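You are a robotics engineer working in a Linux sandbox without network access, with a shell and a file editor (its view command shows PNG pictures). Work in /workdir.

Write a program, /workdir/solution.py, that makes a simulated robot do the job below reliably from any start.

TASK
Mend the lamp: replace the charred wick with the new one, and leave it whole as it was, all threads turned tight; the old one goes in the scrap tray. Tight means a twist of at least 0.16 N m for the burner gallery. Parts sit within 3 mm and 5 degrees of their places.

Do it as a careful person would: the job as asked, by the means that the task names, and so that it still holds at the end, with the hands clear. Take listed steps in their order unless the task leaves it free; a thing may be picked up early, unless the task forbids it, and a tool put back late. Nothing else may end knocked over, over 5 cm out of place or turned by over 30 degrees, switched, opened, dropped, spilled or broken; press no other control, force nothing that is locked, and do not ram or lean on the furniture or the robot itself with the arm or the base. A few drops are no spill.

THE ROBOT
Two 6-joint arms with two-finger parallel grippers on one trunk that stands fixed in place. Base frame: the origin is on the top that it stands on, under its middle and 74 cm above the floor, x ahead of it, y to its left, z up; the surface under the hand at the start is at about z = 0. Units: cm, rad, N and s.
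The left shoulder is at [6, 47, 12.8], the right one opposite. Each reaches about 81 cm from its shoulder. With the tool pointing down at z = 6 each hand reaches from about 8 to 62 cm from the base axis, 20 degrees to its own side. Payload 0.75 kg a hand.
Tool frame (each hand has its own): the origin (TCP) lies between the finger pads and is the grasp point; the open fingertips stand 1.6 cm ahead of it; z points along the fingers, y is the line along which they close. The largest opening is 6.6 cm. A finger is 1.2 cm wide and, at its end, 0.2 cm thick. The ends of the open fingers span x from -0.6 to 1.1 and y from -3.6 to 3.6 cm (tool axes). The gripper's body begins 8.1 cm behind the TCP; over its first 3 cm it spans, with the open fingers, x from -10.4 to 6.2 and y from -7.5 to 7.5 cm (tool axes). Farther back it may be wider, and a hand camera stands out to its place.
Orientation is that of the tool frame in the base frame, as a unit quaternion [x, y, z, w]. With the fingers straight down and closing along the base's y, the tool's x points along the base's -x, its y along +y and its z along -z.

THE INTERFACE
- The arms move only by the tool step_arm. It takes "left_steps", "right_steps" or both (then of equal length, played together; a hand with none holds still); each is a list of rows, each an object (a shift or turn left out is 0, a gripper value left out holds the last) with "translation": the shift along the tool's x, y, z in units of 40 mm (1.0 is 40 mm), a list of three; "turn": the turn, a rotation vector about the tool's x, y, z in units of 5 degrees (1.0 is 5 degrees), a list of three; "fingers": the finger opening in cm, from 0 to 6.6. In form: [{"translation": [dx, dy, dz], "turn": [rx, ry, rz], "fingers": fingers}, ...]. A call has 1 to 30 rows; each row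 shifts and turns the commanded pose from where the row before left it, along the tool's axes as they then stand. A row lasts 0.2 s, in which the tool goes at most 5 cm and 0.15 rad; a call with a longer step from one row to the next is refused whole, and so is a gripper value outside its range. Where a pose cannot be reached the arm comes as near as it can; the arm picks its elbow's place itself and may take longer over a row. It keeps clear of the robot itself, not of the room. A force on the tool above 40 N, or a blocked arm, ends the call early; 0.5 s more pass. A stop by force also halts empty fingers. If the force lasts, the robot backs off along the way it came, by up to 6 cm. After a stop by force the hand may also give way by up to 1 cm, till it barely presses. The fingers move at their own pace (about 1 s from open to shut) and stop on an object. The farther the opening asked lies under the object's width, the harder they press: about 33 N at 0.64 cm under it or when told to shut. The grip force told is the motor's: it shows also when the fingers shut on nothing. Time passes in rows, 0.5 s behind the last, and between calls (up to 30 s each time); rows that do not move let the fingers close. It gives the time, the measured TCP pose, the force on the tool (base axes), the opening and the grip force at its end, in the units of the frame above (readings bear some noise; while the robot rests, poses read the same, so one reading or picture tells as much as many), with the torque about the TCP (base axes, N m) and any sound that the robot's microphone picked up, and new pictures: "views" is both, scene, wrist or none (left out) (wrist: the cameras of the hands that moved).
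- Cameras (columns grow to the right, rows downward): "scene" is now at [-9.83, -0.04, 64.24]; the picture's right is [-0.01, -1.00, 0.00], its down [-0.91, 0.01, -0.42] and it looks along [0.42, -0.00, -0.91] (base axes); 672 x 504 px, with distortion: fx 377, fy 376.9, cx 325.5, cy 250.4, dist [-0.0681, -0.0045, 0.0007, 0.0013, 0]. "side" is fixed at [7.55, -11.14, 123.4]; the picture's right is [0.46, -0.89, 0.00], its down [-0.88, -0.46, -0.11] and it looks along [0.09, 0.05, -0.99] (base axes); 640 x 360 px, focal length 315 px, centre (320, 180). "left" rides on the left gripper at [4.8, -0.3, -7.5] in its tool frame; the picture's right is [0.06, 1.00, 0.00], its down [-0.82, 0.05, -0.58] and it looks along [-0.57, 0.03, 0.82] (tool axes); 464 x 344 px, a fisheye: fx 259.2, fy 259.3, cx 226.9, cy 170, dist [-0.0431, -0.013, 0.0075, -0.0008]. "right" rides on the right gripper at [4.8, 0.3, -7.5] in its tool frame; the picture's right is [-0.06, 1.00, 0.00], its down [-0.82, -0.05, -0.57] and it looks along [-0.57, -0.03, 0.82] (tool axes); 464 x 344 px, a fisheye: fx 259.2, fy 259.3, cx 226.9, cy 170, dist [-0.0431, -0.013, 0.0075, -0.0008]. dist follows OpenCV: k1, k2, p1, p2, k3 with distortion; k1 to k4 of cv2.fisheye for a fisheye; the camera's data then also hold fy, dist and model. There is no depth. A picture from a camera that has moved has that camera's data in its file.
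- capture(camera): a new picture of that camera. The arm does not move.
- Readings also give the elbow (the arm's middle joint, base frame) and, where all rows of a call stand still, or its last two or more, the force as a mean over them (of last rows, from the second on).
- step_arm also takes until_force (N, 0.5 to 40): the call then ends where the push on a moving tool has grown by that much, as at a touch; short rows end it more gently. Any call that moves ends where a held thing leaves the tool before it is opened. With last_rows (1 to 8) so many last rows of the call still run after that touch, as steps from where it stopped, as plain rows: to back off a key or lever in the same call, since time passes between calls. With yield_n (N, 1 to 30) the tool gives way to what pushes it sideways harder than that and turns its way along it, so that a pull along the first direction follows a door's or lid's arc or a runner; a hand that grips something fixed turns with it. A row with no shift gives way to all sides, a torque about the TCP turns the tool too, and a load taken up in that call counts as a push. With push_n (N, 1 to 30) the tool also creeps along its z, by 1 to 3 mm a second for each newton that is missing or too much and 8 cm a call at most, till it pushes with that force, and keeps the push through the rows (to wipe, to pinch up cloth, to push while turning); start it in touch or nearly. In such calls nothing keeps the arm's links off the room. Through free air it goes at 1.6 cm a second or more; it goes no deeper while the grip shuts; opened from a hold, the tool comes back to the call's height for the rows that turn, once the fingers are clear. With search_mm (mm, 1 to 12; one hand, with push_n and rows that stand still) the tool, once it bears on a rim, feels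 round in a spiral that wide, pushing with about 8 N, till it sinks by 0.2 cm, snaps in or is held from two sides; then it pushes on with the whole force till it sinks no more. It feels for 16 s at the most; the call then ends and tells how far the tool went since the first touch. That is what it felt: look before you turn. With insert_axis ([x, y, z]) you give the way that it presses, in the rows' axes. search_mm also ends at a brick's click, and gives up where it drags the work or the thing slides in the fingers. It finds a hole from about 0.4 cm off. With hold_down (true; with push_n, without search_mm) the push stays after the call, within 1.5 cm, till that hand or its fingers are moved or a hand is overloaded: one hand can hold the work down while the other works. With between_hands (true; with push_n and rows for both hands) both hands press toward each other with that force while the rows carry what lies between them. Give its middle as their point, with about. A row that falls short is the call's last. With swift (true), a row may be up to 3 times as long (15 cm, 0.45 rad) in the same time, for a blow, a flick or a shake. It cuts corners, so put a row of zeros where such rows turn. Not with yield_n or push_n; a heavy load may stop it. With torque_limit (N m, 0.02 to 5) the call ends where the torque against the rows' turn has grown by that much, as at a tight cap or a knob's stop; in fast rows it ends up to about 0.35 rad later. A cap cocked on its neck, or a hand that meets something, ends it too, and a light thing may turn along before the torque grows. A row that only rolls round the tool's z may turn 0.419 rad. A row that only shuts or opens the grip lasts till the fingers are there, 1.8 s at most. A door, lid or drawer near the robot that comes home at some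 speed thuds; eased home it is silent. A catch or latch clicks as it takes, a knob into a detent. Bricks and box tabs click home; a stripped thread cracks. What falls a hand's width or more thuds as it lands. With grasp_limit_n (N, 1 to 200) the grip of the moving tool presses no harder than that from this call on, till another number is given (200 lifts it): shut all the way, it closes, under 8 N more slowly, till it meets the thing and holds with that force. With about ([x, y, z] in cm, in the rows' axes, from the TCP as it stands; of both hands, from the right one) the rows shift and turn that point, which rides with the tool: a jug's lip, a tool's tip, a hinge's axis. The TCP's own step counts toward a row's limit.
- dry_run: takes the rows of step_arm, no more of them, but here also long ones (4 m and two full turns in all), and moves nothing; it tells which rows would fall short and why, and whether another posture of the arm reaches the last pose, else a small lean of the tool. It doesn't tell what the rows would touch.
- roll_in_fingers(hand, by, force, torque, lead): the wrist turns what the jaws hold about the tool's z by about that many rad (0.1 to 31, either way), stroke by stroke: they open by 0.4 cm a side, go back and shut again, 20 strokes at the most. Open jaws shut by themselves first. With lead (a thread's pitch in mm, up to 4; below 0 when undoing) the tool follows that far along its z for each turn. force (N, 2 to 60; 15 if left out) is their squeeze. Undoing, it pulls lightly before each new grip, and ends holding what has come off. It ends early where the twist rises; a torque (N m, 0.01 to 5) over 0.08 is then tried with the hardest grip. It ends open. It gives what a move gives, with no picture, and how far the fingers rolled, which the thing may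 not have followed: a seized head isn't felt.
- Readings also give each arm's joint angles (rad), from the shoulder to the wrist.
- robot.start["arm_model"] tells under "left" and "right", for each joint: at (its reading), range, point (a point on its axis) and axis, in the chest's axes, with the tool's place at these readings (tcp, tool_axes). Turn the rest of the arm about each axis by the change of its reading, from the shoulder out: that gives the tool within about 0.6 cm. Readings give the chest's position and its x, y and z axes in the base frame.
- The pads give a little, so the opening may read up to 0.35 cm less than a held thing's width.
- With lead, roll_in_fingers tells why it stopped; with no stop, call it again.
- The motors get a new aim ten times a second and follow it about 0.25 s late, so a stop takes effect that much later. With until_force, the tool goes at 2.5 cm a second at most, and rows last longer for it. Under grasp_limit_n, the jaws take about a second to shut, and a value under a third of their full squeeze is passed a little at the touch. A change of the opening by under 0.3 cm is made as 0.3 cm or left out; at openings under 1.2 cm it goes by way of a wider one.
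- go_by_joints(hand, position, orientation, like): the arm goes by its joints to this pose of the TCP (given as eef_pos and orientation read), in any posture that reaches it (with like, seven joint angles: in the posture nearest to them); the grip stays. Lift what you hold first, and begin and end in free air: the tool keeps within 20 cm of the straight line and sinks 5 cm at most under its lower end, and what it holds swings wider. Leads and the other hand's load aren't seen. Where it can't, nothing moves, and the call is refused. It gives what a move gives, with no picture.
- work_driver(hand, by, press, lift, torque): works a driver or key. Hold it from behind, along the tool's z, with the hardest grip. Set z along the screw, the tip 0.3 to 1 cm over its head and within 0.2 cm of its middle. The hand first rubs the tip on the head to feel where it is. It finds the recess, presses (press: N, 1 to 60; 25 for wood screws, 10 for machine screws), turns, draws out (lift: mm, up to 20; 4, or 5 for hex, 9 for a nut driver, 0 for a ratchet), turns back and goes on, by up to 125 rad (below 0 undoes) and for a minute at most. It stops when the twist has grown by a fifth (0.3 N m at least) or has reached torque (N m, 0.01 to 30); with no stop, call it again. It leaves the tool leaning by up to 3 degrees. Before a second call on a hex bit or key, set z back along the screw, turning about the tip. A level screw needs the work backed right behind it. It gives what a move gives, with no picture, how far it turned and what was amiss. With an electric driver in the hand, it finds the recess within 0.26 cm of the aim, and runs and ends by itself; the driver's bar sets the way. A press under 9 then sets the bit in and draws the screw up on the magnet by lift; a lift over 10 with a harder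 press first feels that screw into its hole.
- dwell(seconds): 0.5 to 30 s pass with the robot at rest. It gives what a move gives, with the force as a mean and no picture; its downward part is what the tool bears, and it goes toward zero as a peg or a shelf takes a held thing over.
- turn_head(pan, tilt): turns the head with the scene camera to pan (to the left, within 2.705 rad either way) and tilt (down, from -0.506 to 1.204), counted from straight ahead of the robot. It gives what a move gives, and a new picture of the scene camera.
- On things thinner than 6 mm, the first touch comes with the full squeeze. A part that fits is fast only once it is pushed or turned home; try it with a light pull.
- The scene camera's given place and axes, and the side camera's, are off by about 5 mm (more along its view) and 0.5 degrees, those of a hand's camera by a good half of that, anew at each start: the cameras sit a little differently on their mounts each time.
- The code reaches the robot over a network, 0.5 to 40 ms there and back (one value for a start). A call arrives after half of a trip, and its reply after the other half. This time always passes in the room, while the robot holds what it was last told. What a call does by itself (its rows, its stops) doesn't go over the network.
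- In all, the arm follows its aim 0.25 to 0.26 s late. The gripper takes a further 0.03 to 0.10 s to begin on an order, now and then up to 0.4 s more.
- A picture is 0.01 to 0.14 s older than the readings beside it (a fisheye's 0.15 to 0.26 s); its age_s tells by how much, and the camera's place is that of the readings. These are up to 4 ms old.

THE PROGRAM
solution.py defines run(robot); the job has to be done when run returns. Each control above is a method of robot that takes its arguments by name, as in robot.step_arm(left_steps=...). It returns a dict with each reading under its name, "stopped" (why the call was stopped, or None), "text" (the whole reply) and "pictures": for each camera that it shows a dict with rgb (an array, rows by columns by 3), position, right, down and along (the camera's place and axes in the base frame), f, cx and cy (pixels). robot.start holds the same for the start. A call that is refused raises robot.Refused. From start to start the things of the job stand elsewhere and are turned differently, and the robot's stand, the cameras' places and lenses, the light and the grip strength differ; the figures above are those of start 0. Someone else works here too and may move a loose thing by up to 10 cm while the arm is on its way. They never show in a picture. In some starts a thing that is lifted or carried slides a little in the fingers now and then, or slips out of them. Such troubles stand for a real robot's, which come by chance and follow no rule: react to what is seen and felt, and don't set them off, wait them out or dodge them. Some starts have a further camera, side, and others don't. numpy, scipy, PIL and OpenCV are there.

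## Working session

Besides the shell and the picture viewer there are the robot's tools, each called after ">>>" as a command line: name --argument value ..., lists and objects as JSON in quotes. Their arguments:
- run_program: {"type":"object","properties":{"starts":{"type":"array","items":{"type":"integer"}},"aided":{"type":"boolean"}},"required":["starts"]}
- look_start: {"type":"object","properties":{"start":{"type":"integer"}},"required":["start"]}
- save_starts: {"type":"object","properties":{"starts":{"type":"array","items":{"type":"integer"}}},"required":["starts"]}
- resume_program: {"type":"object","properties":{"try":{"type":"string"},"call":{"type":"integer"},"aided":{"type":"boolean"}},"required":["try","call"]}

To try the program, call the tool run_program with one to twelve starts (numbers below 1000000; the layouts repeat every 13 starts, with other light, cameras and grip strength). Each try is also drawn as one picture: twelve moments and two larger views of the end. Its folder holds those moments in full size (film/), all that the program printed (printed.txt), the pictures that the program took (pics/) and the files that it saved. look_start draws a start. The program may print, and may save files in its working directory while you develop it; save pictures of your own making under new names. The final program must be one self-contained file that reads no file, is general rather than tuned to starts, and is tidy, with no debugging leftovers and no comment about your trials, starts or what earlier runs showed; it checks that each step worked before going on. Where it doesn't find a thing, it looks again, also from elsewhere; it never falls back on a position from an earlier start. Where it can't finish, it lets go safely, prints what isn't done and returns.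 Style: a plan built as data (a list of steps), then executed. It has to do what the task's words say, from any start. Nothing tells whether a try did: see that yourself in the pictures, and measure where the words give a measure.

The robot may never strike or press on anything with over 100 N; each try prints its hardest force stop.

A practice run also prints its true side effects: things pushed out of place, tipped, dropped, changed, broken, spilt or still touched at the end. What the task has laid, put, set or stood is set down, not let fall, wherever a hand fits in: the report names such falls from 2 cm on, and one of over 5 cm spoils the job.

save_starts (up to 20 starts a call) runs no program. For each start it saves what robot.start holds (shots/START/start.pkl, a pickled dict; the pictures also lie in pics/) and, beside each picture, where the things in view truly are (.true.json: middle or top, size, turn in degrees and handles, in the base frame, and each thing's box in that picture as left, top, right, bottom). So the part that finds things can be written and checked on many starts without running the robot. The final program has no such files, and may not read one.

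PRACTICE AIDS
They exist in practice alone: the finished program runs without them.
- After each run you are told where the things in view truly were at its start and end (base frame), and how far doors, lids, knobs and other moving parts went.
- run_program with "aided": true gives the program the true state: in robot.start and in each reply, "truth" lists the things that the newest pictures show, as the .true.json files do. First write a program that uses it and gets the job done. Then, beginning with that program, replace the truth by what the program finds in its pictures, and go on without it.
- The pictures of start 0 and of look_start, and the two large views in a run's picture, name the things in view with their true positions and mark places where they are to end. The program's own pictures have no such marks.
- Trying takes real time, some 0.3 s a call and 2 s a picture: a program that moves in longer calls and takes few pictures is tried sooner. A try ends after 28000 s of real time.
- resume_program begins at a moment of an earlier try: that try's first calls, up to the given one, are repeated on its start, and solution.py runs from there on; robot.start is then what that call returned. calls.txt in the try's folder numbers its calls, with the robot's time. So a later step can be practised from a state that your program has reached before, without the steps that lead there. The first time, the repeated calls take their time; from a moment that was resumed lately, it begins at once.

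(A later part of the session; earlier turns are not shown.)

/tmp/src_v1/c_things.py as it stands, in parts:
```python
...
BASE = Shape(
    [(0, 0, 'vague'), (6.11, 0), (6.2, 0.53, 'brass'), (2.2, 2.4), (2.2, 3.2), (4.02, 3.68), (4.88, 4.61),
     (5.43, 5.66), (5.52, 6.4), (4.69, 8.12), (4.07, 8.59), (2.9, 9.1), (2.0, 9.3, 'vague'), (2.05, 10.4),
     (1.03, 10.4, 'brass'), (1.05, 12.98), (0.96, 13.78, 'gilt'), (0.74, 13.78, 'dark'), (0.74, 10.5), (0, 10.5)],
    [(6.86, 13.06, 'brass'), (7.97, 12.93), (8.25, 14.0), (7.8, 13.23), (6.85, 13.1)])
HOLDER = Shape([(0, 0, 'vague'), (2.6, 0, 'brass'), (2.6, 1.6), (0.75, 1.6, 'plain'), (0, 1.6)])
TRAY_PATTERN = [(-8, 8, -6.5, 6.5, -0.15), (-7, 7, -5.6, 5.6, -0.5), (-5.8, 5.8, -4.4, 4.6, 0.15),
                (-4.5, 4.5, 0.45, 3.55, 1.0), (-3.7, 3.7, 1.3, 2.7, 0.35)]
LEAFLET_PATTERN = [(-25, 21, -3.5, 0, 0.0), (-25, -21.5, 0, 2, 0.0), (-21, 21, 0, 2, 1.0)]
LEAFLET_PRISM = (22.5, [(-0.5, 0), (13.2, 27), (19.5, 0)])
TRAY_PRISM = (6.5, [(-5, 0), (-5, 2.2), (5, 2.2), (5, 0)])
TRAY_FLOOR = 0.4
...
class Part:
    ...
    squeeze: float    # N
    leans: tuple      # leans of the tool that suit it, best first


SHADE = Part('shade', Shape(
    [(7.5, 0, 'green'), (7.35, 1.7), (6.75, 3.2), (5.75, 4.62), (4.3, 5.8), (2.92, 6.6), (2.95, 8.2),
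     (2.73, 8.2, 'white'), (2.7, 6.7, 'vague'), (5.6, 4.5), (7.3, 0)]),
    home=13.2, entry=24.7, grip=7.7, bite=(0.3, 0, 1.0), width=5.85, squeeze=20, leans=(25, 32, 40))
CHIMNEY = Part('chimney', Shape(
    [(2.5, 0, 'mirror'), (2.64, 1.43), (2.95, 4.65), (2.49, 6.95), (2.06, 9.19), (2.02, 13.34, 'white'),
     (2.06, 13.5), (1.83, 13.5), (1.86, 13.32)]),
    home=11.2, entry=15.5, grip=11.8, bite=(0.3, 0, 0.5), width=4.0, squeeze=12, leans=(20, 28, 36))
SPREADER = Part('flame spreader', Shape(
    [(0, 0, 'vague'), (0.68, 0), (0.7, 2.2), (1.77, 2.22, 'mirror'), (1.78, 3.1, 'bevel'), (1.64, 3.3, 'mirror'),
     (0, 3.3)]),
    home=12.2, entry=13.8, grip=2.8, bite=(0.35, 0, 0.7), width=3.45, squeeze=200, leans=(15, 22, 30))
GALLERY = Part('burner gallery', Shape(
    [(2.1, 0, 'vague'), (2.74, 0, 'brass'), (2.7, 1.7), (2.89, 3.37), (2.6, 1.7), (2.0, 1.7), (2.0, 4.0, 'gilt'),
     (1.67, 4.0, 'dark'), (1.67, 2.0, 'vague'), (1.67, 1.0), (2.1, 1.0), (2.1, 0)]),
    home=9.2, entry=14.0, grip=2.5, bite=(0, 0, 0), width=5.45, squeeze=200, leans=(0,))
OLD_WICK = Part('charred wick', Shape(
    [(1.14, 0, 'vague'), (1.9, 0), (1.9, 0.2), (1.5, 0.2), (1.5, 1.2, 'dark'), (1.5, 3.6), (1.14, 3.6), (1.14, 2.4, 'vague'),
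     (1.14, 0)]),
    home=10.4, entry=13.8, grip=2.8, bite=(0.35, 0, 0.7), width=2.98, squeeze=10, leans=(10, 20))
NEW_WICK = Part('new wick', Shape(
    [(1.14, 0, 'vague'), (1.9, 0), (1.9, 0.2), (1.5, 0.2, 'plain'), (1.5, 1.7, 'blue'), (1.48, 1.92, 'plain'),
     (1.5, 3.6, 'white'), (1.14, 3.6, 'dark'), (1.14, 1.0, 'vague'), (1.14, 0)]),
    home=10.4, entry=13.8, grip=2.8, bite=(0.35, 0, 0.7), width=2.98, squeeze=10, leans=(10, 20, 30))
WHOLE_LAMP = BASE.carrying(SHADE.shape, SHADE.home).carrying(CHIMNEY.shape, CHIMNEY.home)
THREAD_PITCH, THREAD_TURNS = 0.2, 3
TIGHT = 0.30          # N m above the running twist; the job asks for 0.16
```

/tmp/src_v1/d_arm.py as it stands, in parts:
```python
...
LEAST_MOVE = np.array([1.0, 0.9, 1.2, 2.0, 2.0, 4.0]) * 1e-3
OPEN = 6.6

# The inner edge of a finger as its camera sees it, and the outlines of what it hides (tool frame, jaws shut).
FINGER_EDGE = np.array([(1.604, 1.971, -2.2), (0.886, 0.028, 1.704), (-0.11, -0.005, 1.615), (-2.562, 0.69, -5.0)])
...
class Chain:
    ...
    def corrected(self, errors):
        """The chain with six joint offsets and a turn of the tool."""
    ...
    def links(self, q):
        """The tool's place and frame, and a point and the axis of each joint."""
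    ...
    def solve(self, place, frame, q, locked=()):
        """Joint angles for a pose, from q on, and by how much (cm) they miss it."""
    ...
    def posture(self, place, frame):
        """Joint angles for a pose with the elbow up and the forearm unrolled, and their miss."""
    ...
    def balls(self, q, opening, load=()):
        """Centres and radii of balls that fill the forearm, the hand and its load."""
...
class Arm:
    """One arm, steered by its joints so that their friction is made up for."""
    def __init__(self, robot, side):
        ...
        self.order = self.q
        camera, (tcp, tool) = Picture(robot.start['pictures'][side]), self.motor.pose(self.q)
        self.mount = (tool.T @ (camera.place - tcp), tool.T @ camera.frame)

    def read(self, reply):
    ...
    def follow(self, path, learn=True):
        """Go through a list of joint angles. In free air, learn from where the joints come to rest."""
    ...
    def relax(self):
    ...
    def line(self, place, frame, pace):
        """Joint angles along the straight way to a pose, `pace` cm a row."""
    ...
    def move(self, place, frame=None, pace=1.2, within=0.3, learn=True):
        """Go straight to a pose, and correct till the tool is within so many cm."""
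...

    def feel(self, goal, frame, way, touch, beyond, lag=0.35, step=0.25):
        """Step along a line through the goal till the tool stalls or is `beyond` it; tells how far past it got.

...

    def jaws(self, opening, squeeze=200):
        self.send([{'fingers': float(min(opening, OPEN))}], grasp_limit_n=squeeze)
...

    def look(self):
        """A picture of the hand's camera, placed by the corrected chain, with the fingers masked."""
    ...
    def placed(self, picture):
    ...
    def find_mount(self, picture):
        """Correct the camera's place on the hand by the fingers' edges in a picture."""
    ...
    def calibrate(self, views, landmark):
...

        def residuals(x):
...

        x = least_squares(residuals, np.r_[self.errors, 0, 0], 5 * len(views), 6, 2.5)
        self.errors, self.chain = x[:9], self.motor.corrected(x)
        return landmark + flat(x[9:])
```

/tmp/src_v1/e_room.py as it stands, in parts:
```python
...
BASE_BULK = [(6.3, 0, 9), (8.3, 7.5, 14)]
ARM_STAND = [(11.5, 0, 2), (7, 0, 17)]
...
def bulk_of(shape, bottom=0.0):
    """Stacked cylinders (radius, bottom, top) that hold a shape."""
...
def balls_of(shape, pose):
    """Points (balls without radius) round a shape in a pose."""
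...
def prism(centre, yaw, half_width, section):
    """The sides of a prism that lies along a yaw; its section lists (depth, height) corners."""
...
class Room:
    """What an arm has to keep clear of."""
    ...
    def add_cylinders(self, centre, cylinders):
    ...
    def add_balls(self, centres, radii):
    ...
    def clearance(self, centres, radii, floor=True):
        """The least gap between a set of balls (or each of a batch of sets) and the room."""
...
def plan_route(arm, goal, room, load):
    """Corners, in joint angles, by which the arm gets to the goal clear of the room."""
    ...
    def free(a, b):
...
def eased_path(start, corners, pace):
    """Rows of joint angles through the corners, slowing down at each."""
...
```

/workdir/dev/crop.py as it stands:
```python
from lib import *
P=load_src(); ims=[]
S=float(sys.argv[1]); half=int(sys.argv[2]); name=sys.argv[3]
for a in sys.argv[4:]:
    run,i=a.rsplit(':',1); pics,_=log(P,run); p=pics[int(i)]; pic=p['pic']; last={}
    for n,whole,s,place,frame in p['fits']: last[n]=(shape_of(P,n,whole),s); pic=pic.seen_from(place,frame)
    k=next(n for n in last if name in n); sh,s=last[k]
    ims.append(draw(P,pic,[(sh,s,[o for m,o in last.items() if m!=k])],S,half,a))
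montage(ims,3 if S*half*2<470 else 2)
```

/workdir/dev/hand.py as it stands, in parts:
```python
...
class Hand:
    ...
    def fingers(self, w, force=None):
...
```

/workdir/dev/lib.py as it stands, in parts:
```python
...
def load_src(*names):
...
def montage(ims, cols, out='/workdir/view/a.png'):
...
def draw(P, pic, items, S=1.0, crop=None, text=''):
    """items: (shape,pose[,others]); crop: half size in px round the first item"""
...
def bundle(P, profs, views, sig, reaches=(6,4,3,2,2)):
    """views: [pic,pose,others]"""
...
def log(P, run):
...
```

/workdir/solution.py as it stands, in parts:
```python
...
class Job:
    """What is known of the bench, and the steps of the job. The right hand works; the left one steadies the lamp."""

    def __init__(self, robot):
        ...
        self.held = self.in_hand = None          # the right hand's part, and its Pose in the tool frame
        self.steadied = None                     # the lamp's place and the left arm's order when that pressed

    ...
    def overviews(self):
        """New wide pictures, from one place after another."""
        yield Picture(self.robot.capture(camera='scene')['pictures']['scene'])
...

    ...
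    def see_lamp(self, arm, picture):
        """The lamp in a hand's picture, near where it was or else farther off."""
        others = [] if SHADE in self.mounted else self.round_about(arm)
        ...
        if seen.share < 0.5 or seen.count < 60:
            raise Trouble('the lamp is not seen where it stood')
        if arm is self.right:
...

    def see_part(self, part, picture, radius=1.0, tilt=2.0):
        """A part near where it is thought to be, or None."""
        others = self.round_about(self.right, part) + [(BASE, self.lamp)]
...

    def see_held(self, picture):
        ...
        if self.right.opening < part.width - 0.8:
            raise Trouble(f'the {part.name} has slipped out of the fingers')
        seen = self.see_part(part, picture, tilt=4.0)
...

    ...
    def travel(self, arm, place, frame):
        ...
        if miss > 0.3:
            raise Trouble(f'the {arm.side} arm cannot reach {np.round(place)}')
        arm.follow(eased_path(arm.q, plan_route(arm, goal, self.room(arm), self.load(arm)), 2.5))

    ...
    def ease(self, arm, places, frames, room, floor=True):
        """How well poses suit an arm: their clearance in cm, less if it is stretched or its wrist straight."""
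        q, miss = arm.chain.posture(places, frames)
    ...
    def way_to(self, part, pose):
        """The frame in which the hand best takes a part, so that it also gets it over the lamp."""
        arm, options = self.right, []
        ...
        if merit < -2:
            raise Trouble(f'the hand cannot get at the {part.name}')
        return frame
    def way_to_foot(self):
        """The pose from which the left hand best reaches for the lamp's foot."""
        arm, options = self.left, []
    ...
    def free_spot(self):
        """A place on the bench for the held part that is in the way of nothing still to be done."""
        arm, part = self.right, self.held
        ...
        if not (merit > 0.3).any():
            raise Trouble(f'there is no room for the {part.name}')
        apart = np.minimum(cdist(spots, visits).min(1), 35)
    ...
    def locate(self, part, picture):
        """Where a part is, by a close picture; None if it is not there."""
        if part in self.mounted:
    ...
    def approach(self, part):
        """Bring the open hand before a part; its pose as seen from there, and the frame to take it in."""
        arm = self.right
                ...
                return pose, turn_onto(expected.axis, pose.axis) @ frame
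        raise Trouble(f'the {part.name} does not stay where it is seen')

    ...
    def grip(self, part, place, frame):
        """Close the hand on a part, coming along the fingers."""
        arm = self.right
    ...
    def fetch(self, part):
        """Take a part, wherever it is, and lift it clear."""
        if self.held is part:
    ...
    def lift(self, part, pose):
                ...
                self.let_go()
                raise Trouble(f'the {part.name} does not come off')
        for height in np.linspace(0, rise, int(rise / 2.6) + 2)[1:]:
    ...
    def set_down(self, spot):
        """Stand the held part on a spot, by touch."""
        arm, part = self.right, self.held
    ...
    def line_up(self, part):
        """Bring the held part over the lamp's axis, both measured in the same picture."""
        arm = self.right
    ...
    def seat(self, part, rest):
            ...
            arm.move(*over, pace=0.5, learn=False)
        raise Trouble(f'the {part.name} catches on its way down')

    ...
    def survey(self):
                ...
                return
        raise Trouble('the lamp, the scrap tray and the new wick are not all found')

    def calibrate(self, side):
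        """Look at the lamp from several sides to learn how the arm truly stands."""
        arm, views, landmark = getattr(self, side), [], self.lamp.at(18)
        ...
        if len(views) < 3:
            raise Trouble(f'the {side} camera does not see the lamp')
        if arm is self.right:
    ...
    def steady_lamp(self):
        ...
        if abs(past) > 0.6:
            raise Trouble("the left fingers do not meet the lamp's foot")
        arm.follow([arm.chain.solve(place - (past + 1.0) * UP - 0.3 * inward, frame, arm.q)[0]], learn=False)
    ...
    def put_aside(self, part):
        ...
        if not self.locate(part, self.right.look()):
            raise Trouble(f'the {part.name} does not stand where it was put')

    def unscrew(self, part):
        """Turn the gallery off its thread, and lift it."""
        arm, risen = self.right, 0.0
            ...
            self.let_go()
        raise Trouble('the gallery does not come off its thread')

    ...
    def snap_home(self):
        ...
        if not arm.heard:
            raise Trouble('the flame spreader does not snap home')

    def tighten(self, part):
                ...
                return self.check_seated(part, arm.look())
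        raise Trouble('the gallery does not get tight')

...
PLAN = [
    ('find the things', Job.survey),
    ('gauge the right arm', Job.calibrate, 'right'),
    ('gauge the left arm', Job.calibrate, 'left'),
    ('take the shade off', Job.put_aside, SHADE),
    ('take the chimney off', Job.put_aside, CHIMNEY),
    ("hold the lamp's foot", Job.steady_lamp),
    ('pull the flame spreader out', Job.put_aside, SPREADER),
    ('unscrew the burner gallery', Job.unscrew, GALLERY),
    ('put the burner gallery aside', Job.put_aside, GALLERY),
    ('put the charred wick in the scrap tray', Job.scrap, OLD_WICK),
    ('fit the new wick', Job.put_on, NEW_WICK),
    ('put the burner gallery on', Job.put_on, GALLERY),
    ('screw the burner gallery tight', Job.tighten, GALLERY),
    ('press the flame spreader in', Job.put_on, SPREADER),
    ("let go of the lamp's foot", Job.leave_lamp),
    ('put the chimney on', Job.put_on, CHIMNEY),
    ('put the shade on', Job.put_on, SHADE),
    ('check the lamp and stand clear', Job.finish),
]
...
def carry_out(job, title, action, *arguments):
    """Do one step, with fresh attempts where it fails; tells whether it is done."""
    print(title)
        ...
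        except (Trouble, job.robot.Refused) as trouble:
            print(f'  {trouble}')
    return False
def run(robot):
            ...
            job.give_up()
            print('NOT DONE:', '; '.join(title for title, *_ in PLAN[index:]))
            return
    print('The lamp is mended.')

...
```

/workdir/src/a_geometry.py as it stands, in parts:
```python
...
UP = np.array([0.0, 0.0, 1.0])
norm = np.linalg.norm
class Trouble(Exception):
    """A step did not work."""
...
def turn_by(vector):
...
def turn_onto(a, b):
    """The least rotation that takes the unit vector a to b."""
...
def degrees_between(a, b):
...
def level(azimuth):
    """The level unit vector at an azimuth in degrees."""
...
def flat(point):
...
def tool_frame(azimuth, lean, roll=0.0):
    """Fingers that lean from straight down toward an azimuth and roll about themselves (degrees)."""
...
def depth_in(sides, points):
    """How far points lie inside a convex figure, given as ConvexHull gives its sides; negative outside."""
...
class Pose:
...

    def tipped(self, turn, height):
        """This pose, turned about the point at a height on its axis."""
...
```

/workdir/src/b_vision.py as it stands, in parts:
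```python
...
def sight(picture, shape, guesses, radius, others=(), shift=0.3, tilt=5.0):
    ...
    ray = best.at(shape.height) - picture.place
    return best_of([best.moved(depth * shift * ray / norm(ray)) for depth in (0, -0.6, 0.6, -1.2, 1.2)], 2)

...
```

```bash
cd /workdir/dev; python - <<'E'
s=open('../src/c_things.py').read()
a=s.index("    [(7.5, 0, 'green')"); b=s.index("    home=13.2")
s=s[:a]+"""    [(7.5, 0, 'green'), (7.27, 1.6), (6.72, 2.9), (5.75, 4.66), (4.3, 5.8), (2.92, 6.6), (2.91, 8.23),
     (2.72, 8.2, 'white'), (2.71, 6.6, 'plain'), (5.6, 4.55), (7.35, 0)]),
"""+s[b:]
open('../src/c_things.py','w').write(s)
E
python ba2.py shade 0.6 8 | tail -3;  python bench.py shade; python sh1.py; python crop.py 1.3 172 shade 36/4:58 36/4:60 36/4:56 36/2:12 36/5:60 36/5:10 2>&1 | tail -1
```

```text
4 share 0.896; 3 share 0.907; 2 share 0.908; 2 share 0.909; 
(7.50±0.01,-0.00±0.00)  (7.21±0.03,1.92±0.05)  (6.86±0.05,2.57±0.10)  (5.73±0.02,4.71±0.04)  (4.31±0.13,5.81±0.11)  (2.92±0.15,6.60±0.15)  (2.89±0.01,8.29±0.04)  (2.70±0.01,8.25±0.04)  (2.70±0.01,6.65±0.04)  (5.65±0.12,4.66±0.08)  (7.47±0.09,-0.04±0.10)
[[(7.5, -0.0, 'green'), (7.21, 1.92), (6.86, 2.57), (5.73, 4.71), (4.31, 5.81), (2.92, 6.6), (2.89, 8.29), (2.7, 8.25, 'white'), (2.7, 6.65, 'plain'), (5.65, 4.66), (7.47, -0.04)]]
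   36/2 12 held [-0.31 -0.3  -0.4 ] 0.8 0 0.9 260 was 0.79
shade mounted/rel 18 mean [ -0.08  -0.13   0.04   0.17   0.85 132.67] sd [0.08 0.15 0.06 0.11 0.03 7.46] min [  0.78 110.  ]
shade held 39 mean [  0.02  -0.12  -0.1    0.24   0.87 246.97] sd [ 0.34  0.25  0.1   0.26  0.05 17.55] min [  0.77 212.  ]
shade loose 18 mean [ -0.05  -0.14  -0.14   0.61   0.97 219.17] sd [0.37 0.28 0.11 0.12 0.02 9.  ] min [  0.91 202.  ]
0.4672223917643229
0 12 [  0.29  -0.64  -0.19  -0.89  -2.54  -0.07   0.97  78.     0.67 127.83   0.94   0.9 ] 
      [ 0.33  0.34  0.07  0.12  0.33  0.03  0.02  6.43  0.12 23.66  0.02  0.03]
1 12 [ -0.79  -3.33  -0.42  -0.14  -0.17  -0.02   0.82 127.92   0.68 113.92   0.65   0.7 ] 
      [0.39 0.93 0.08 1.41 4.72 0.12 0.03 8.39 0.06 9.91 0.09 0.05]
2 12 [  0.03  -1.06  -0.38  -0.86  -3.04  -0.13   0.94  88.67   0.77 173.5    0.93   0.92] 
      [ 0.19  0.72  0.11  0.18  0.43  0.04  0.02  3.52  0.1  24.08  0.02  0.01]
3 12 [  0.12  -0.41  -0.24  -0.56  -1.06  -0.11   0.96 100.42   0.67 146.42   0.95   0.89] 
      [ 0.39  0.22  0.07  0.3   0.21  0.04  0.02  7.66  0.09 21.82  0.02  0.04]
4 12 [  0.37  -0.65  -0.2    0.29  -0.93  -0.19   0.96  76.42   0.64 140.25   0.96   0.86] 
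      [ 0.22  0.31  0.09  0.22  0.18  0.02  0.02  5.75  0.08 17.42  0.02  0.04]
```

```bash
cd /workdir/dev; cat > ba4.py <<'E'
from lib import *
P=load_src(); name='shade'
import random; random.seed(1); views=[]; tied=[]
rest=P.BASE.carrying(P.CHIMNEY.shape,P.CHIMNEY.home)
for s in range(1,13):
    pics,_=log(P,f'36/{s}'); mine=[]
    for i,p in enumerate(pics):
        last={}
        for n,whole,f,place,frame in p['fits']: last[n]=(whole,f,p['pic'].seen_from(place,frame))
        if i<10 and 'lamp' in last and (i+s)%2:
            pic=last['lamp'][2]; L=P.fit_shape(pic,P.WHOLE_LAMP,last['lamp'][1],(),3)
            L=P.fit_shape(pic,rest,L,[(P.SHADE.shape,P.Pose(L.at(13.2),L.axis)),(P.GALLERY.shape,P.Pose(L.at(9.2),L.axis))],3,0.5,1.5)
            if L.share>.8: tied.append([pic,P.Pose(L.at(13.2),L.axis),[(P.BASE,L)],dict(shift=0.03,tilt=.3),1])
            continue
        if name not in last or name in p['mounted']: continue
        mine.append([last[name][2],last[name][1],[],dict(shift=1.0,tilt=1)])
    random.shuffle(mine); views+=mine[:4]
print(len(tied),len(views))
prof=[[(7.5, 0, 'green'), (7.45,.9),(7.22, 1.9), (6.75, 3.0), (5.75, 4.66), (4.3, 5.8), (2.92, 6.6), (2.91, 8.23),(2.72, 8.2, 'white'), (2.71, 6.6, 'plain'), (5.6, 4.55), (7.35, 0)]]
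r=bundle(P,prof,tied+views,lambda r,z:(0.02,.02) if z==0 and r>7.4 else (0.15,0.1),reaches=(4,4,3,3,2,2))
sh=P.Shape(*r)
montage([draw(P,v[0],[(sh,P.fit_shape(v[0],sh,v[1],v[2],2,**v[3]),v[2])],2,110) for v in tied[:6]],3)
E
python ba4.py
```

```text
50 42
4 share 0.791; 4 share 0.849; 3 share 0.851; 3 share 0.852; 2 share 0.854; 2 share 0.854; 
(7.47±0.00,-0.02±0.01)  (7.39±0.01,0.78±0.09)  (7.27±0.01,1.79±0.02)  (6.65±0.04,2.92±0.07)  (5.76±0.01,4.60±0.01)  (4.14±0.08,5.69±0.06)  (2.82±0.05,6.59±0.06)  (2.94±0.01,8.19±0.01)  (2.71±0.00,8.16±0.01)  (2.72±0.00,6.54±0.01)  (5.61±0.11,4.62±0.07)  (7.36±0.07,0.00±0.07)
[[(7.47, -0.02, 'green'), (7.39, 0.78), (7.27, 1.79), (6.65, 2.92), (5.76, 4.6), (4.14, 5.69), (2.82, 6.59), (2.94, 8.19), (2.71, 8.16, 'white'), (2.72, 6.54, 'plain'), (5.61, 4.62), (7.36, 0.0)]]
```

View /workdir/view/a.png

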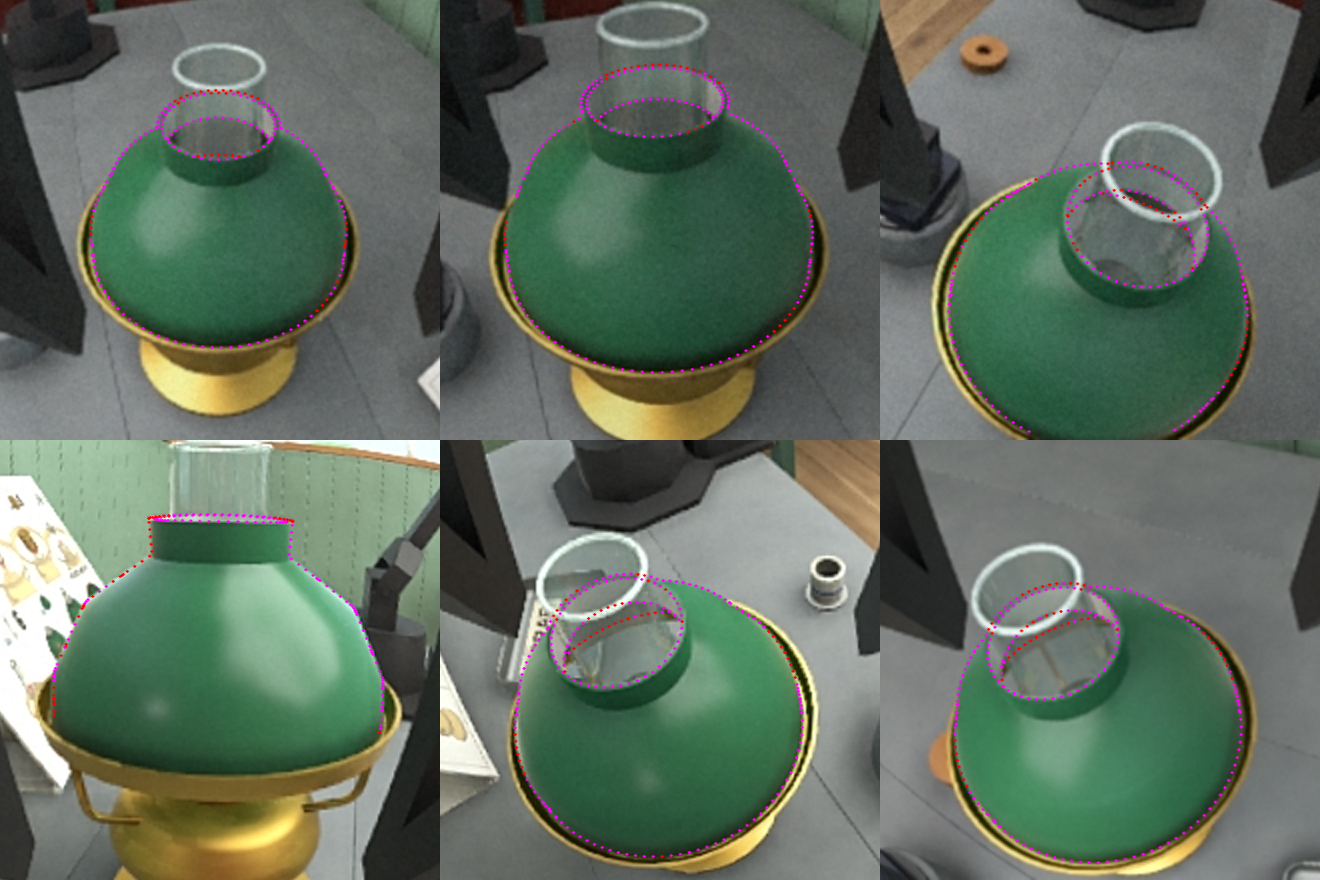

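```bash
cd /workdir/dev; python - <<'E'
s=open('../src/c_things.py').read()
a=s.index("    [(7.5, 0, 'green')"); b=s.index("    home=13.2")
s=s[:a]+"""    [(7.47, 0, 'green'), (7.27, 1.79), (6.67, 2.95), (5.76, 4.6), (4.2, 5.7), (2.88, 6.57), (2.93, 8.19),
     (2.71, 8.17, 'white'), (2.72, 6.55, 'plain'), (5.6, 4.6), (7.35, 0)]),
"""+s[b:]
open('../src/c_things.py','w').write(s)
E
cat > ev.py <<'E'
from lib import *
P=load_src(); TN={'shade':'lamp shade','chimney':'lamp chimney'}
parts={p.name:p for p in (P.SHADE,P.CHIMNEY,P.SPREADER,P.GALLERY,P.OLD_WICK,P.NEW_WICK)}
for run in sys.argv[1:]:
    pics,_=log(P,run); last={}; out=[]; lastheld=None
    for i,p in enumerate(pics):
        for n,t in p['truth'].items():
            c=np.array(t['centre'])
            if n in last and np.linalg.norm(c-last[n][0])>1.5 and not (p['held'] and TN.get(p['held'],p['held'])==n) and not last[n][2]: out.append(f"{n} moved {c-last[n][0]} between #{last[n][1]} and #{i} ({p['step']})")
            last[n]=(c,i,p['held'] and TN.get(p['held'],p['held'])==n)
        if p['held'] and TN.get(p['held'],p['held']) in p['truth']:
            q=parts[p['held']]; t=p['truth'][TN.get(q.name,q.name)]; f=[f[2] for f in p['fits'] if f[0]==q.name]
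            tcp,tool=p['tool']; d=(tcp+tool@np.array(q.bite))[2]-(t['centre'][2]-q.shape.height/2+q.grip)
            if abs(d)>.35 or t['tilt']>4: out.append(f"#{i} {q.name} {d:.1f} {t['tilt']}")
    print(run,'; '.join(out))
E
python ev.py 36/{1..12}
```

```text
Traceback (most recent call last):
  File "/workdir/dev/ev.py", line 8, in <module>
    c=np.array(t['centre'])
               ~^^^^^^^^^^
KeyError: 'centre'
```

```bash
cd /workdir/dev; sed -i "s/            c=np.array(t\['centre'\])/            if 'centre' not in t: continue\n            c=np.array(t['centre'])/" ev.py; python ev.py 36/{1..12}
```

```text
36/1 lamp base moved [-0.2 -0.3  2.7] between #19 and #20 (pull the flame spreader out); burner gallery moved [-0.1 -0.1  2.7] between #19 and #20 (pull the flame spreader out); charred wick moved [-0.1 -0.1  2.7] between #19 and #20 (pull the flame spreader out)
36/2 #12 shade -0.5 0; #16 chimney -0.5 1; #20 flame spreader -0.0 9; #21 flame spreader -0.3 5; #29 burner gallery -0.4 2; #39 burner gallery -0.6 0; #40 burner gallery -0.4 1; #49 flame spreader 0.6 0; #52 chimney -0.4 0; #56 shade -0.6 0; #58 shade -0.4 2
36/3 #12 shade 0.5 0; #38 burner gallery 1.1 0; #39 burner gallery 1.1 1; #40 burner gallery 1.1 1; #41 burner gallery 1.2 0; #42 burner gallery 1.3 0; #43 burner gallery 1.2 0; #44 burner gallery 1.2 0; #45 burner gallery 1.2 0
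36/4 #38 burner gallery -0.4 0; #39 burner gallery -0.4 1; #53 chimney 0.4 2; #54 chimney 0.5 2
36/5 #36 new wick 0.2 7; #39 burner gallery -0.4 0
36/6 #12 shade -0.4 0; #39 burner gallery -0.5 0; #40 burner gallery -0.4 0; #48 flame spreader -0.8 0; #49 flame spreader -0.9 0; #50 flame spreader -0.9 1
36/7 #12 shade 0.4 1; lamp base moved [-0.1 -0.2  2.9] between #19 and #20 (pull the flame spreader out); burner gallery moved [-0.1  0.   2.9] between #19 and #20 (pull the flame spreader out); charred wick moved [-0.1  0.   2.9] between #19 and #20 (pull the flame spreader out)
36/8 #15 chimney 0.4 0; #16 chimney 0.4 1
36/9 #39 burner gallery -0.4 1; #40 burner gallery -0.4 3; #48 flame spreader -0.7 0; #49 flame spreader -0.9 2
36/10 #12 shade -0.4 0; #20 flame spreader -0.1 13; #21 flame spreader 0.1 9; #40 burner gallery -0.4 0; #41 burner gallery -0.4 1
36/11 #37 new wick 0.0 6; #41 burner gallery -0.6 1; #49 flame spreader -1.0 0; #50 flame spreader -0.9 1; #51 flame spreader -0.9 0
36/12 #12 shade -0.4 1; #34 new wick 0.4 0; #36 new wick 0.4 0; #37 new wick 0.4 1; #40 burner gallery -0.4 0; #55 chimney 0.4 0
```

```bash
cd /workdir; python - <<'E'
s=open('src/d_arm.py').read()
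s=s.replace("""OPEN = 6.6
""","""STIFFNESS = np.array([200, 250, 200, 80, 80, 10]) * 100.0    # N cm for a rad
OPEN = 6.6
""")
a=s.index("    def feel("); b=s.index("    def jaws(")
s=s[:a]+'''    def feel_down(self, goal, frame, touch, beyond):
        """Step down through the goal till something resists, or `beyond` it; tells how far past it the tool got.

        Nothing is expected in its way till `touch` cm past the goal (negative: before it)."""
        ahead = past = goal[2] - self.pose()[0][2]
        while past < beyond:
            ahead += 0.2
            self.follow([self.chain.solve(goal - ahead * UP, frame, self.q)[0]], learn=ahead < touch)
            past = goal[2] - self.pose()[0][2]
            if self.force[2] + 10 * (ahead - past) > (12 if ahead < touch else 9.5):
                break
        return past

    def press(self, place, frame, force):
        """Order the soft joints so far beyond a pose that the tool, if it is held there, presses with a force."""
        q = self.chain.solve(place, frame, self.q)[0]
        tcp, _, points, axes = self.chain.links(q)
        self.follow([q + np.cross(axes, tcp - points) @ force / STIFFNESS], learn=False)

'''+s[b:]
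s=s.replace('''        self.errors, self.chain = x[:9], self.motor.corrected(x)
''','''        if np.abs(residuals(x)[:3 * len(views)]).max() > 8:
            raise Trouble(f'the views of the {self.side} camera do not agree')
        self.errors, self.chain = x[:9], self.motor.corrected(x)
''')
open('src/d_arm.py','w').write(s)
s=open('src/b_vision.py').read()
s=s.replace("for depth in (0, -0.6, 0.6, -1.2, 1.2)], 2)","for depth in (0, -0.6, 0.6, -1.2, 1.2, -1.8, 1.8)], 2)")
open('src/b_vision.py','w').write(s)
s=open('src/a_geometry.py').read()
s=s.replace('''    def tipped(self''','''    def upright(self, height):
        """The upright pose that shares with this one the point at a height on its axis."""
        return Pose(self.at(height) - height * UP, UP)

    def tipped(self''')
open('src/a_geometry.py','w').write(s)
E
cat > src/f_job.py <<'E'
# ---------------------------------------------------------------- the job

WORK_AREA = np.array([20.0, -10.0, 0.0])
LAMP_VIEWS = [(15, 30, 8, 0), (15, 18, 22, 0), (11, 27, 25, 0), (8, 31, 15, 40), (6, 31, 15, -40)]  # back, up, lean, roll
STAND_OFF = 6.0                         # cm back along the fingers, where the hand looks before it grips
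MOVED_AT_MOST = 12.0                    # cm round its last place in which a thing is sought first
FINGERTIP = FINGER_EDGE[1] * [1, 0, 1]
HOLD_LEAN, HOLD_SHORT, HOLD_HEIGHT = 60, 3.6, 1.0    # how the open left fingers stand astride the lamp's foot
HOLD_FORCE = 22.0
STROKE = 150                            # degrees that the wrist rolls to either side
NUDGES = [(0, 0), (0, 0), (0.12, 0), (-0.12, 0), (0, 0.12), (0, -0.12)]


class Job:
    """What is known of the bench, and the steps of the job. The right hand works; the left one steadies the lamp."""

    def __init__(self, robot):
        self.robot = robot
        self.left, self.right = Arm(robot, 'left'), Arm(robot, 'right')
        self.left.other, self.right.other = self.right, self.left
        self.bench = self.lamp = self.tray = self.leaflet = self.holder = None
        self.mounted = [OLD_WICK, GALLERY, SPREADER, CHIMNEY, SHADE]
        self.loose = {}                          # part: its Pose on the bench
        self.held = self.in_hand = None          # the right hand's part, and its Pose in the tool frame
        self.steadied = None                     # the lamp's place and the left arm's order when that pressed
        self.unwound = 0.0                       # degrees by which the gallery is undone

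    def pose_of(self, part):
        if part is self.held:
            return self.in_hand.out_of(*self.right.pose())
        return self.loose.get(part) or self.seat_of(part)

    def seat_of(self, part):
        risen = THREAD_PITCH * np.clip(self.unwound / 360, 0, THREAD_TURNS) * (part is GALLERY)
        return self.lamp.moved((part.home + risen) * UP)

    def note(self, part, loose=None, in_hand=None):
        """Keep in mind that a part is now loose, or in the hand, or else on the lamp."""
        self.mounted = [other for other in self.mounted if other is not part] + [part] * (not (loose or in_hand))
        self.loose = {other: pose for other, pose in {**self.loose, part: loose}.items() if pose}
        if in_hand or self.held is part:
            self.held, self.in_hand = in_hand and part, in_hand

    # ------------------------------------------------------------ looking

    def overviews(self):
        """New wide pictures, from one place after another."""
        yield Picture(self.robot.capture(camera='scene')['pictures']['scene'])
        if 'side' in self.robot.start['pictures']:
            yield Picture(self.robot.capture(camera='side')['pictures']['side'])
        for pan in (-0.6, 0.5, 0.0):
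            yield Picture(self.robot.turn_head(pan=pan, tilt=1.15)['pictures']['scene'])

    def scan(self, picture):
        """Find in a wide picture the things that are not known yet, and follow those that were moved."""
        def find(shape, known, first_guess, radius, others=()):
            guess, radius = (known.foot, MOVED_AT_MOST) if known else (first_guess, radius)
            seen = sight(picture, shape, [Pose(flat(guess), UP)], radius, others, tilt=0.3)
            place = flat(seen.at(shape.height / 2))
            return Pose(place, UP) if seen.share > 0.72 and (not known or norm(place - guess) > 2.5) else known

        self.lamp = find(self.lamp_shape(), self.lamp, WORK_AREA, 32, self.round_about(self.left))
        if self.lamp is None:
            return
        if self.bench is None:
            self.bench = find_bench(picture, self.lamp.foot)
        if self.leaflet is None:
            score, *where = find_pattern(picture, LEAFLET_PATTERN, WORK_AREA, 55, 0, range(-150, -29, 3), 0.7, self.bench)
            self.leaflet = where if score > 0.55 else None
        self.find_tray(picture)
        lamp = [(self.lamp_shape(), self.lamp)]
        self.holder = find(HOLDER, self.holder, self.lamp.foot + [0, 15, 0], 25, lamp)
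        if NEW_WICK not in self.mounted + [self.held]:
            wick = find(NEW_WICK.shape, self.loose.get(NEW_WICK), WORK_AREA, 42, lamp)
            if wick:
                self.note(NEW_WICK, loose=wick)

    def find_tray(self, picture):
        centre, radius = (self.tray[0], MOVED_AT_MOST) if self.tray else (WORK_AREA, 40)
        score, *where = find_pattern(picture, TRAY_PATTERN, centre, radius, TRAY_FLOOR, range(0, 360, 8), 0.4, self.bench)
        if score > 0.45:
            self.tray = where
        return score > 0.45

    def lamp_shape(self):
        return WHOLE_LAMP if SHADE in self.mounted else BASE

    def round_about(self, arm, but=None):
        """The (shape, pose) of the parts on the open lamp and in the hand, which hide things in its pictures."""
        parts = [] if SHADE in self.mounted else self.mounted + [self.held] * (arm is self.right)
        return [(part.shape, self.pose_of(part)) for part in parts if part not in (None, but)]

    def see_lamp(self, arm, picture):
        """The lamp in a hand's picture, near where it was or else farther off."""
        shape, others = self.lamp_shape(), self.round_about(arm)
        seen = fit_shape(picture, shape, self.lamp, others, 12, tilt=1.5)
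        for radius in (3, MOVED_AT_MOST):
            if seen.share < 0.65 or seen.count < 80:
                seen = sight(picture, shape, [self.lamp], radius, others if radius < 5 else [], 0.7, 1.5)
        if seen.share < 0.5 or seen.count < 60:
            raise Trouble('the lamp is not seen where it stood')
        if arm is self.right:
            self.lamp = seen.upright(13.5)
        return seen

    def see_part(self, part, picture, radius=1.0, guesses=None, tilt=2.0):
        """A part near where it is thought to be, or None."""
        guesses = guesses or [self.pose_of(part).moved(rise * UP) for rise in (0, -0.4, 0.4)]
        others = self.round_about(self.right, part) + [(BASE, self.lamp)]
        seen = sight(picture, part.shape, guesses, radius, others, 0.7, tilt)
        return seen if seen.share > 0.6 and seen.count > 15 else None

    def see_held(self, picture):
        """Check that the part is still in the hand, and measure how it sits there: it may have slid or tipped."""
        part, (place, frame) = self.held, self.right.pose()
        if self.right.opening < part.width - 0.8:
            raise Trouble(f'the {part.name} has slipped out of the fingers')
        slid = [self.pose_of(part).moved(rise * UP) for rise in (0, -0.5, 0.5, -1.0, -1.5)]
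        seen = self.see_part(part, picture, 0.8, slid, 4.0)
        if seen is None or seen.share < 0.75:
            tipped = [pose.tipped(angle * frame[:, 1], part.grip) for pose in slid for angle in (-0.18, 0.18)]
            seen = self.see_part(part, picture, 0.8, slid + tipped, 4.0)
        if seen is None:
            raise Trouble(f'the {part.name} is not seen well in the fingers')
        self.note(part, in_hand=seen.into(place, frame))

    def view_lamp(self, arm, centre, back, height, lean, roll):
        """A hand's picture of the whole lamp, or None if there is no room to take it."""
        heading = arm.chain.heading(centre)
        frame = tool_frame(heading, lean, roll)
        places = flat(centre) + height * UP - np.outer(back + np.arange(0, 12, 2), level(heading))
        fine = self.ease(arm, places, np.array([frame] * len(places)), self.room(arm)) > 2
        if not fine.any():
            return None
        self.travel(arm, places[fine.argmax()], frame)
        return arm.look()

    def view_from_above(self, centre, height):
        """The right hand's picture of a place on the bench."""
        arm, options = self.right, []
        for swing, rise in np.ndindex(7, 4):
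            azimuth = arm.chain.heading(centre) + 30 * (swing - 3)
            place, frame = flat(centre) + (height + 4 * rise) * UP - (3 + rise) * level(azimuth), tool_frame(azimuth, 10)
            options.append((self.ease(arm, place, frame, self.room(arm)) - 0.3 * abs(swing - 3) - 0.4 * rise, place, frame))
        self.travel(arm, *max(options, key=lambda option: option[0])[1:])
        return arm.look()

    def view_tray(self):
        """Find the scrap tray from close by."""
        for height in (15, 22, 15):
            before = self.tray[0]
            picture = self.view_from_above(before, height)
            if self.find_tray(picture) and norm(self.tray[0] - before) < 3:
                return picture
        raise Trouble('the scrap tray is not seen where it stood')

    def search_for(self, part):
        """Look for a part that is not where it was: from above that place, then over the whole bench."""
        last = Pose(flat(self.pose_of(part).foot), UP)
        seen = self.see_part(part, self.view_from_above(last.foot, part.shape.height + 14), 16, [last])
        if seen is None or seen.share < 0.7:
            self.stand_clear(self.right)
            sightings = (self.see_part(part, picture, 30, [last], 0.3) for picture in self.overviews())
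            seen = next((each for each in sightings if each and each.share > 0.72), None)
        if seen is None:
            raise Trouble(f'the {part.name} is not found standing on the bench')
        self.note(part, loose=Pose(flat(seen.foot), UP))

    # ------------------------------------------------------------ getting about

    def room(self, arm, but=()):
        room = Room()
        for each in (self.left, self.right):
            room.add_cylinders(each.chain.shoulder, ARM_STAND)
        room.add_balls(*arm.other.chain.balls(arm.other.q, arm.other.opening))
        if self.lamp and 'lamp' not in but:
            room.add_cylinders(self.lamp.foot, BASE_BULK)
            for part in self.mounted:
                room.add_cylinders(self.lamp.foot, bulk_of(part.shape, part.home))
        for part, pose in self.loose.items():
            if part not in but:
                room.add_cylinders(pose.foot, bulk_of(part.shape))
        if self.holder:
            room.add_cylinders(self.holder.foot, bulk_of(HOLDER))
        room.hulls = [prism(*where, *size) for where, size in ((self.leaflet, LEAFLET_PRISM), (self.tray, TRAY_PRISM)) if where]
        return room

    def travel(self, arm, place, frame):
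        goal, miss = arm.chain.posture(place, frame)
        if miss > 0.3:
            raise Trouble(f'the {arm.side} arm cannot reach {np.round(place)}')
        load = balls_of(self.held.shape, self.in_hand) if self.held and arm is self.right else ()
        arm.follow(eased_path(arm.q, plan_route(arm, goal, self.room(arm), load), 2.5))

    def stand_clear(self, arm):
        self.travel(arm, flat(arm.chain.shoulder) + [24, 0, 36], tool_frame(0, 20))

    def ease(self, arm, places, frames, room, floor=True):
        """How well poses suit an arm: their clearance in cm, less if it is stretched or its wrist straight."""
        q, miss = arm.chain.posture(places, frames)
        gap = room.clearance(*arm.chain.balls(q, OPEN), floor)
        stretch = norm(places - 20 * frames[..., 2] - arm.chain.shoulder, axis=-1)
        merit = np.minimum(gap, 3) - 0.5 * np.maximum(stretch - 56, 0) - 8 * np.maximum(0.3 - np.abs(q[..., 4]), 0)
        return np.where(miss < 0.3, merit, -99)

    def hand_for(self, foot):
        """The tool's pose that holds the part upright with its foot there."""
        lean = np.degrees(np.arctan2(-self.in_hand.axis[0], -self.in_hand.axis[2]))
        frame = tool_frame(self.right.chain.heading(foot), lean)
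        frame = turn_onto(frame @ self.in_hand.axis, UP) @ frame
        return foot - frame @ self.in_hand.foot, frame

    def way_to(self, part, pose):
        """The frame in which the hand best takes a part, so that it also gets it over the lamp."""
        arm, options = self.right, []
        room = self.room(arm, [part, 'lamp'] if part in self.mounted else [part])
        for rank, lean in enumerate(part.leans):
            over = tool_frame(arm.chain.heading(self.lamp.foot), lean)
            high = self.ease(arm, self.lamp.at(part.entry + 1.5 + part.grip) - over @ part.bite, over, Room(), False)
            for swing in (0, -20, 20, -40, 40, -65, 65, -90, 90):
                frame = tool_frame(arm.chain.heading(pose.foot) + swing, lean)
                places = pose.at(part.grip) - frame @ part.bite - np.outer([0, STAND_OFF], frame[:, 2])
                merit = min(high, self.ease(arm, places, np.array([frame] * 2), room, False).min())
                options.append((merit - 0.25 * rank - 0.012 * abs(swing), merit, frame))
        _, merit, frame = max(options, key=lambda option: option[0])
        if merit < -2:
            raise Trouble(f'the hand cannot get at the {part.name}')
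        return frame

    def way_to_foot(self):
        """The pose from which the left hand best reaches for the lamp's foot."""
        arm, options = self.left, []
        room = self.room(arm, ['lamp'])
        for swing in range(-40, 41, 8):
            azimuth = arm.chain.heading(self.lamp.foot) + swing
            frame, inward = tool_frame(azimuth, HOLD_LEAN), level(azimuth)
            tips = flat(self.lamp.foot) + [HOLD_HEIGHT * UP - HOLD_SHORT * inward, 4 * UP - 10 * inward]
            places = tips - frame @ FINGERTIP
            merit = self.ease(arm, places, np.array([frame] * 2), room, False).min()
            options.append((merit - 0.015 * abs(swing), places[1], frame))
        return max(options, key=lambda option: option[0])[1:]

    def free_spot(self):
        """A place on the bench for the held part that is in the way of nothing still to be done."""
        arm, part = self.right, self.held
        headings, reaches = np.stack(np.meshgrid(np.arange(15, 130, 2.5), np.arange(20, 66, 1.5)), 0).reshape(2, -1)
        turns = turn_by(np.radians(headings)[:, None] * UP)
        spots = flat(arm.chain.shoulder) + reaches[:, None] * turns[..., 0]
        room, needed = self.room(arm), self.room(arm)
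        needed.add_cylinders(self.lamp.foot, [(9, 0, 11), (13, 11, 40)])
        needed.add_balls(*self.left.chain.balls(self.left.chain.posture(*self.way_to_foot())[0], OPEN))
        visits = [self.tray[0]] + [pose.foot for other, pose in self.loose.items() if other is NEW_WICK]
        for centre in visits:
            needed.add_cylinders(centre, [(5, 0, 5), (11, 5, 40)])
        body = balls_of(part.shape, Pose(np.zeros(3), UP))
        merit = np.minimum(needed.clearance(spots[:, None] + body[:, :3], 0, False), 3)
        merit = np.minimum(merit, depth_in(self.bench, spots) - part.shape.radius)
        keep = merit > 0
        spots, turns, reaches, merit = spots[keep], turns[keep], reaches[keep], merit[keep]
        ahead = flat(arm.chain.shoulder) + [40, 0, 0]
        place, frame = self.hand_for(ahead)
        places, frames = spots + turns @ (place - ahead), turns @ frame
        for shift in (0, 6 * UP, -STAND_OFF * frames[..., 2]) if len(spots) else ():
            merit = np.minimum(merit, self.ease(arm, places + shift, frames, room, False))
        if not (merit > 0.3).any():
            raise Trouble(f'there is no room for the {part.name}')
        apart = np.minimum(cdist(spots, visits).min(1), 35)
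        awkward = 0.005 * np.abs(reaches - 42) + 1.5 * (spots[:, 0] < 12) * (spots[:, 1] > -18)
        return spots[np.argmax(merit + 0.003 * part.shape.height * apart - awkward - 99 * (merit <= 0.3))]

    # ------------------------------------------------------------ taking and leaving parts

    def locate(self, part, picture):
        """Where a part is, by a close picture; None if it is not there."""
        if part in self.mounted:
            self.see_lamp(self.right, picture)
            return (self.see_part(part, picture) if part in (SHADE, CHIMNEY) else None) or self.seat_of(part)
        seen = self.see_part(part, picture, 2.0) or self.see_part(part, picture, MOVED_AT_MOST)
        if seen:
            self.note(part, loose=seen.upright(part.grip))
        return seen and self.loose[part]

    def approach(self, part):
        """Bring the open hand before a part; its pose as seen from there, and the frame to take it in."""
        arm = self.right
        for _ in range(4):
            expected = self.pose_of(part)
            frame = self.way_to(part, expected)
            self.travel(arm, expected.at(part.grip) - frame @ part.bite - STAND_OFF * frame[:, 2], frame)
            pose = self.locate(part, arm.look())
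            if pose is None:
                self.search_for(part)
            elif norm(pose.at(part.grip) - expected.at(part.grip)) < 2:
                return pose, frame
        raise Trouble(f'the {part.name} does not stay where it is seen')

    def grip(self, part, pose, frame):
        """Close the hand on a part, coming along the fingers."""
        arm, place = self.right, pose.at(part.grip) - frame @ part.bite
        arm.move(place - 2.5 * frame[:, 2], frame, within=0.15)
        arm.move(place, frame, pace=0.5, within=0.1)
        arm.jaws(0, part.squeeze)
        if abs(arm.opening - part.width) > 0.45:
            raise Trouble(f'the jaws read {arm.opening} cm on the {part.name}')

    def let_go(self):
        arm = self.right
        arm.relax()
        arm.jaws(OPEN)
        place, frame = arm.pose()
        arm.move(place - 2.5 * frame[:, 2], frame, pace=0.5)
        arm.move(place - STAND_OFF * frame[:, 2], frame)

    def pull(self, most):
        """Draw upward with a force that grows to so many newtons; tells whether the gripped part came free."""
        arm = self.right
        arm.heard, (place, frame) = '', arm.pose()
        for force in np.arange(1.5, most, 1.5):
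            arm.press(place + 0.04 * force * UP, frame, 0.5 * force * UP)
            if arm.pose()[0][2] > place[2] + 0.5 or arm.force[2] < -35:
                break
        if arm.heard or (arm.pose()[0][2] > place[2] + 0.5 and arm.force[2] > -15):
            return True
        arm.move(place, frame, pace=0.3, learn=False)
        return False

    def lift(self, part, pose, most=32):
        """Lift the gripped part from that pose till it is clear; tells whether it came."""
        arm = self.right
        place, frame = arm.pose()
        on_lamp = norm(flat(pose.foot - self.lamp.foot)) < 3
        if on_lamp and not self.pull(most):
            self.note(part)
            return False
        self.note(part, in_hand=pose.into(place, frame))
        rise = max(part.entry + 1.5 - pose.foot[2] + self.lamp.foot[2], 1) if on_lamp else 2.5
        for height in np.linspace(0, rise, int(rise / 2.6) + 2)[1:]:
            if place[2] + height > arm.pose()[0][2]:
                arm.move(place + height * UP, frame, pace=0.5, within=0.2)
        self.see_held(arm.look())
        return True

    def fetch(self, part):
        """Take a part, wherever it is, and lift it clear."""
        if self.held is part:
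            return
        if part in self.mounted and part not in (SHADE, CHIMNEY):
            self.steady_lamp()
        pose, frame = self.approach(part)
        self.grip(part, pose, frame)
        if not self.lift(part, pose):
            raise Trouble(f'the {part.name} does not come off')

    def set_down(self, spot):
        """Stand the held part on a spot, by touch."""
        arm, part = self.right, self.held
        self.travel(arm, *self.hand_for(spot + 3.5 * UP))
        self.see_held(arm.look())
        place, frame = self.hand_for(spot)
        arm.move(place + 1.5 * UP, frame, within=0.4)
        if not -1.2 < arm.feel_down(place, frame, -1.0, 2.0) < 2.0:
            raise Trouble(f'the {part.name} does not meet the bench where it should')
        self.note(part, loose=self.pose_of(part))
        self.let_go()

    def line_up(self, part, aside):
        """Bring the held part over the lamp's axis, both measured in the same picture."""
        arm = self.right
        self.travel(arm, *self.hand_for(self.lamp.at(part.entry + 1.8)))
        for _ in range(3):
            picture = arm.look()
            self.see_held(picture)
            if part is not SHADE:
                self.see_lamp(arm, picture)
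            place, frame = self.hand_for(self.lamp.at(part.entry + 1.5) + aside)
            off = norm(place - arm.pose()[0])
            arm.move(place, frame, pace=0.6, within=0.12)
            if off < 0.7:
                break

    def seat(self, part, aside):
        """Lower the held part onto its seat; where it catches, try again."""
        arm = self.right
        for nudge in NUDGES:
            self.line_up(part, aside + flat(nudge))
            over, seat = arm.pose(), self.seat_of(part).foot
            place, frame = self.hand_for(seat + aside + flat(nudge))
            if arm.feel_down(place, frame, -0.5, 1.5) > -0.5:
                return self.note(part)
            arm.move(*over, pace=0.5, learn=False)
        raise Trouble(f'the {part.name} catches on its way down')

    def snap_home(self):
        """Press the gripped spreader down till its catch is heard."""
        arm = self.right
        arm.heard, (place, frame) = '', arm.pose()
        for force in range(8, 38, 2):
            arm.press(arm.pose()[0] * UP + flat(place), frame, -force * UP)
            if arm.heard or arm.force[2] > 34:
                break
        if not arm.heard:
            raise Trouble('the flame spreader does not snap home')

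    def misfit(self, part):
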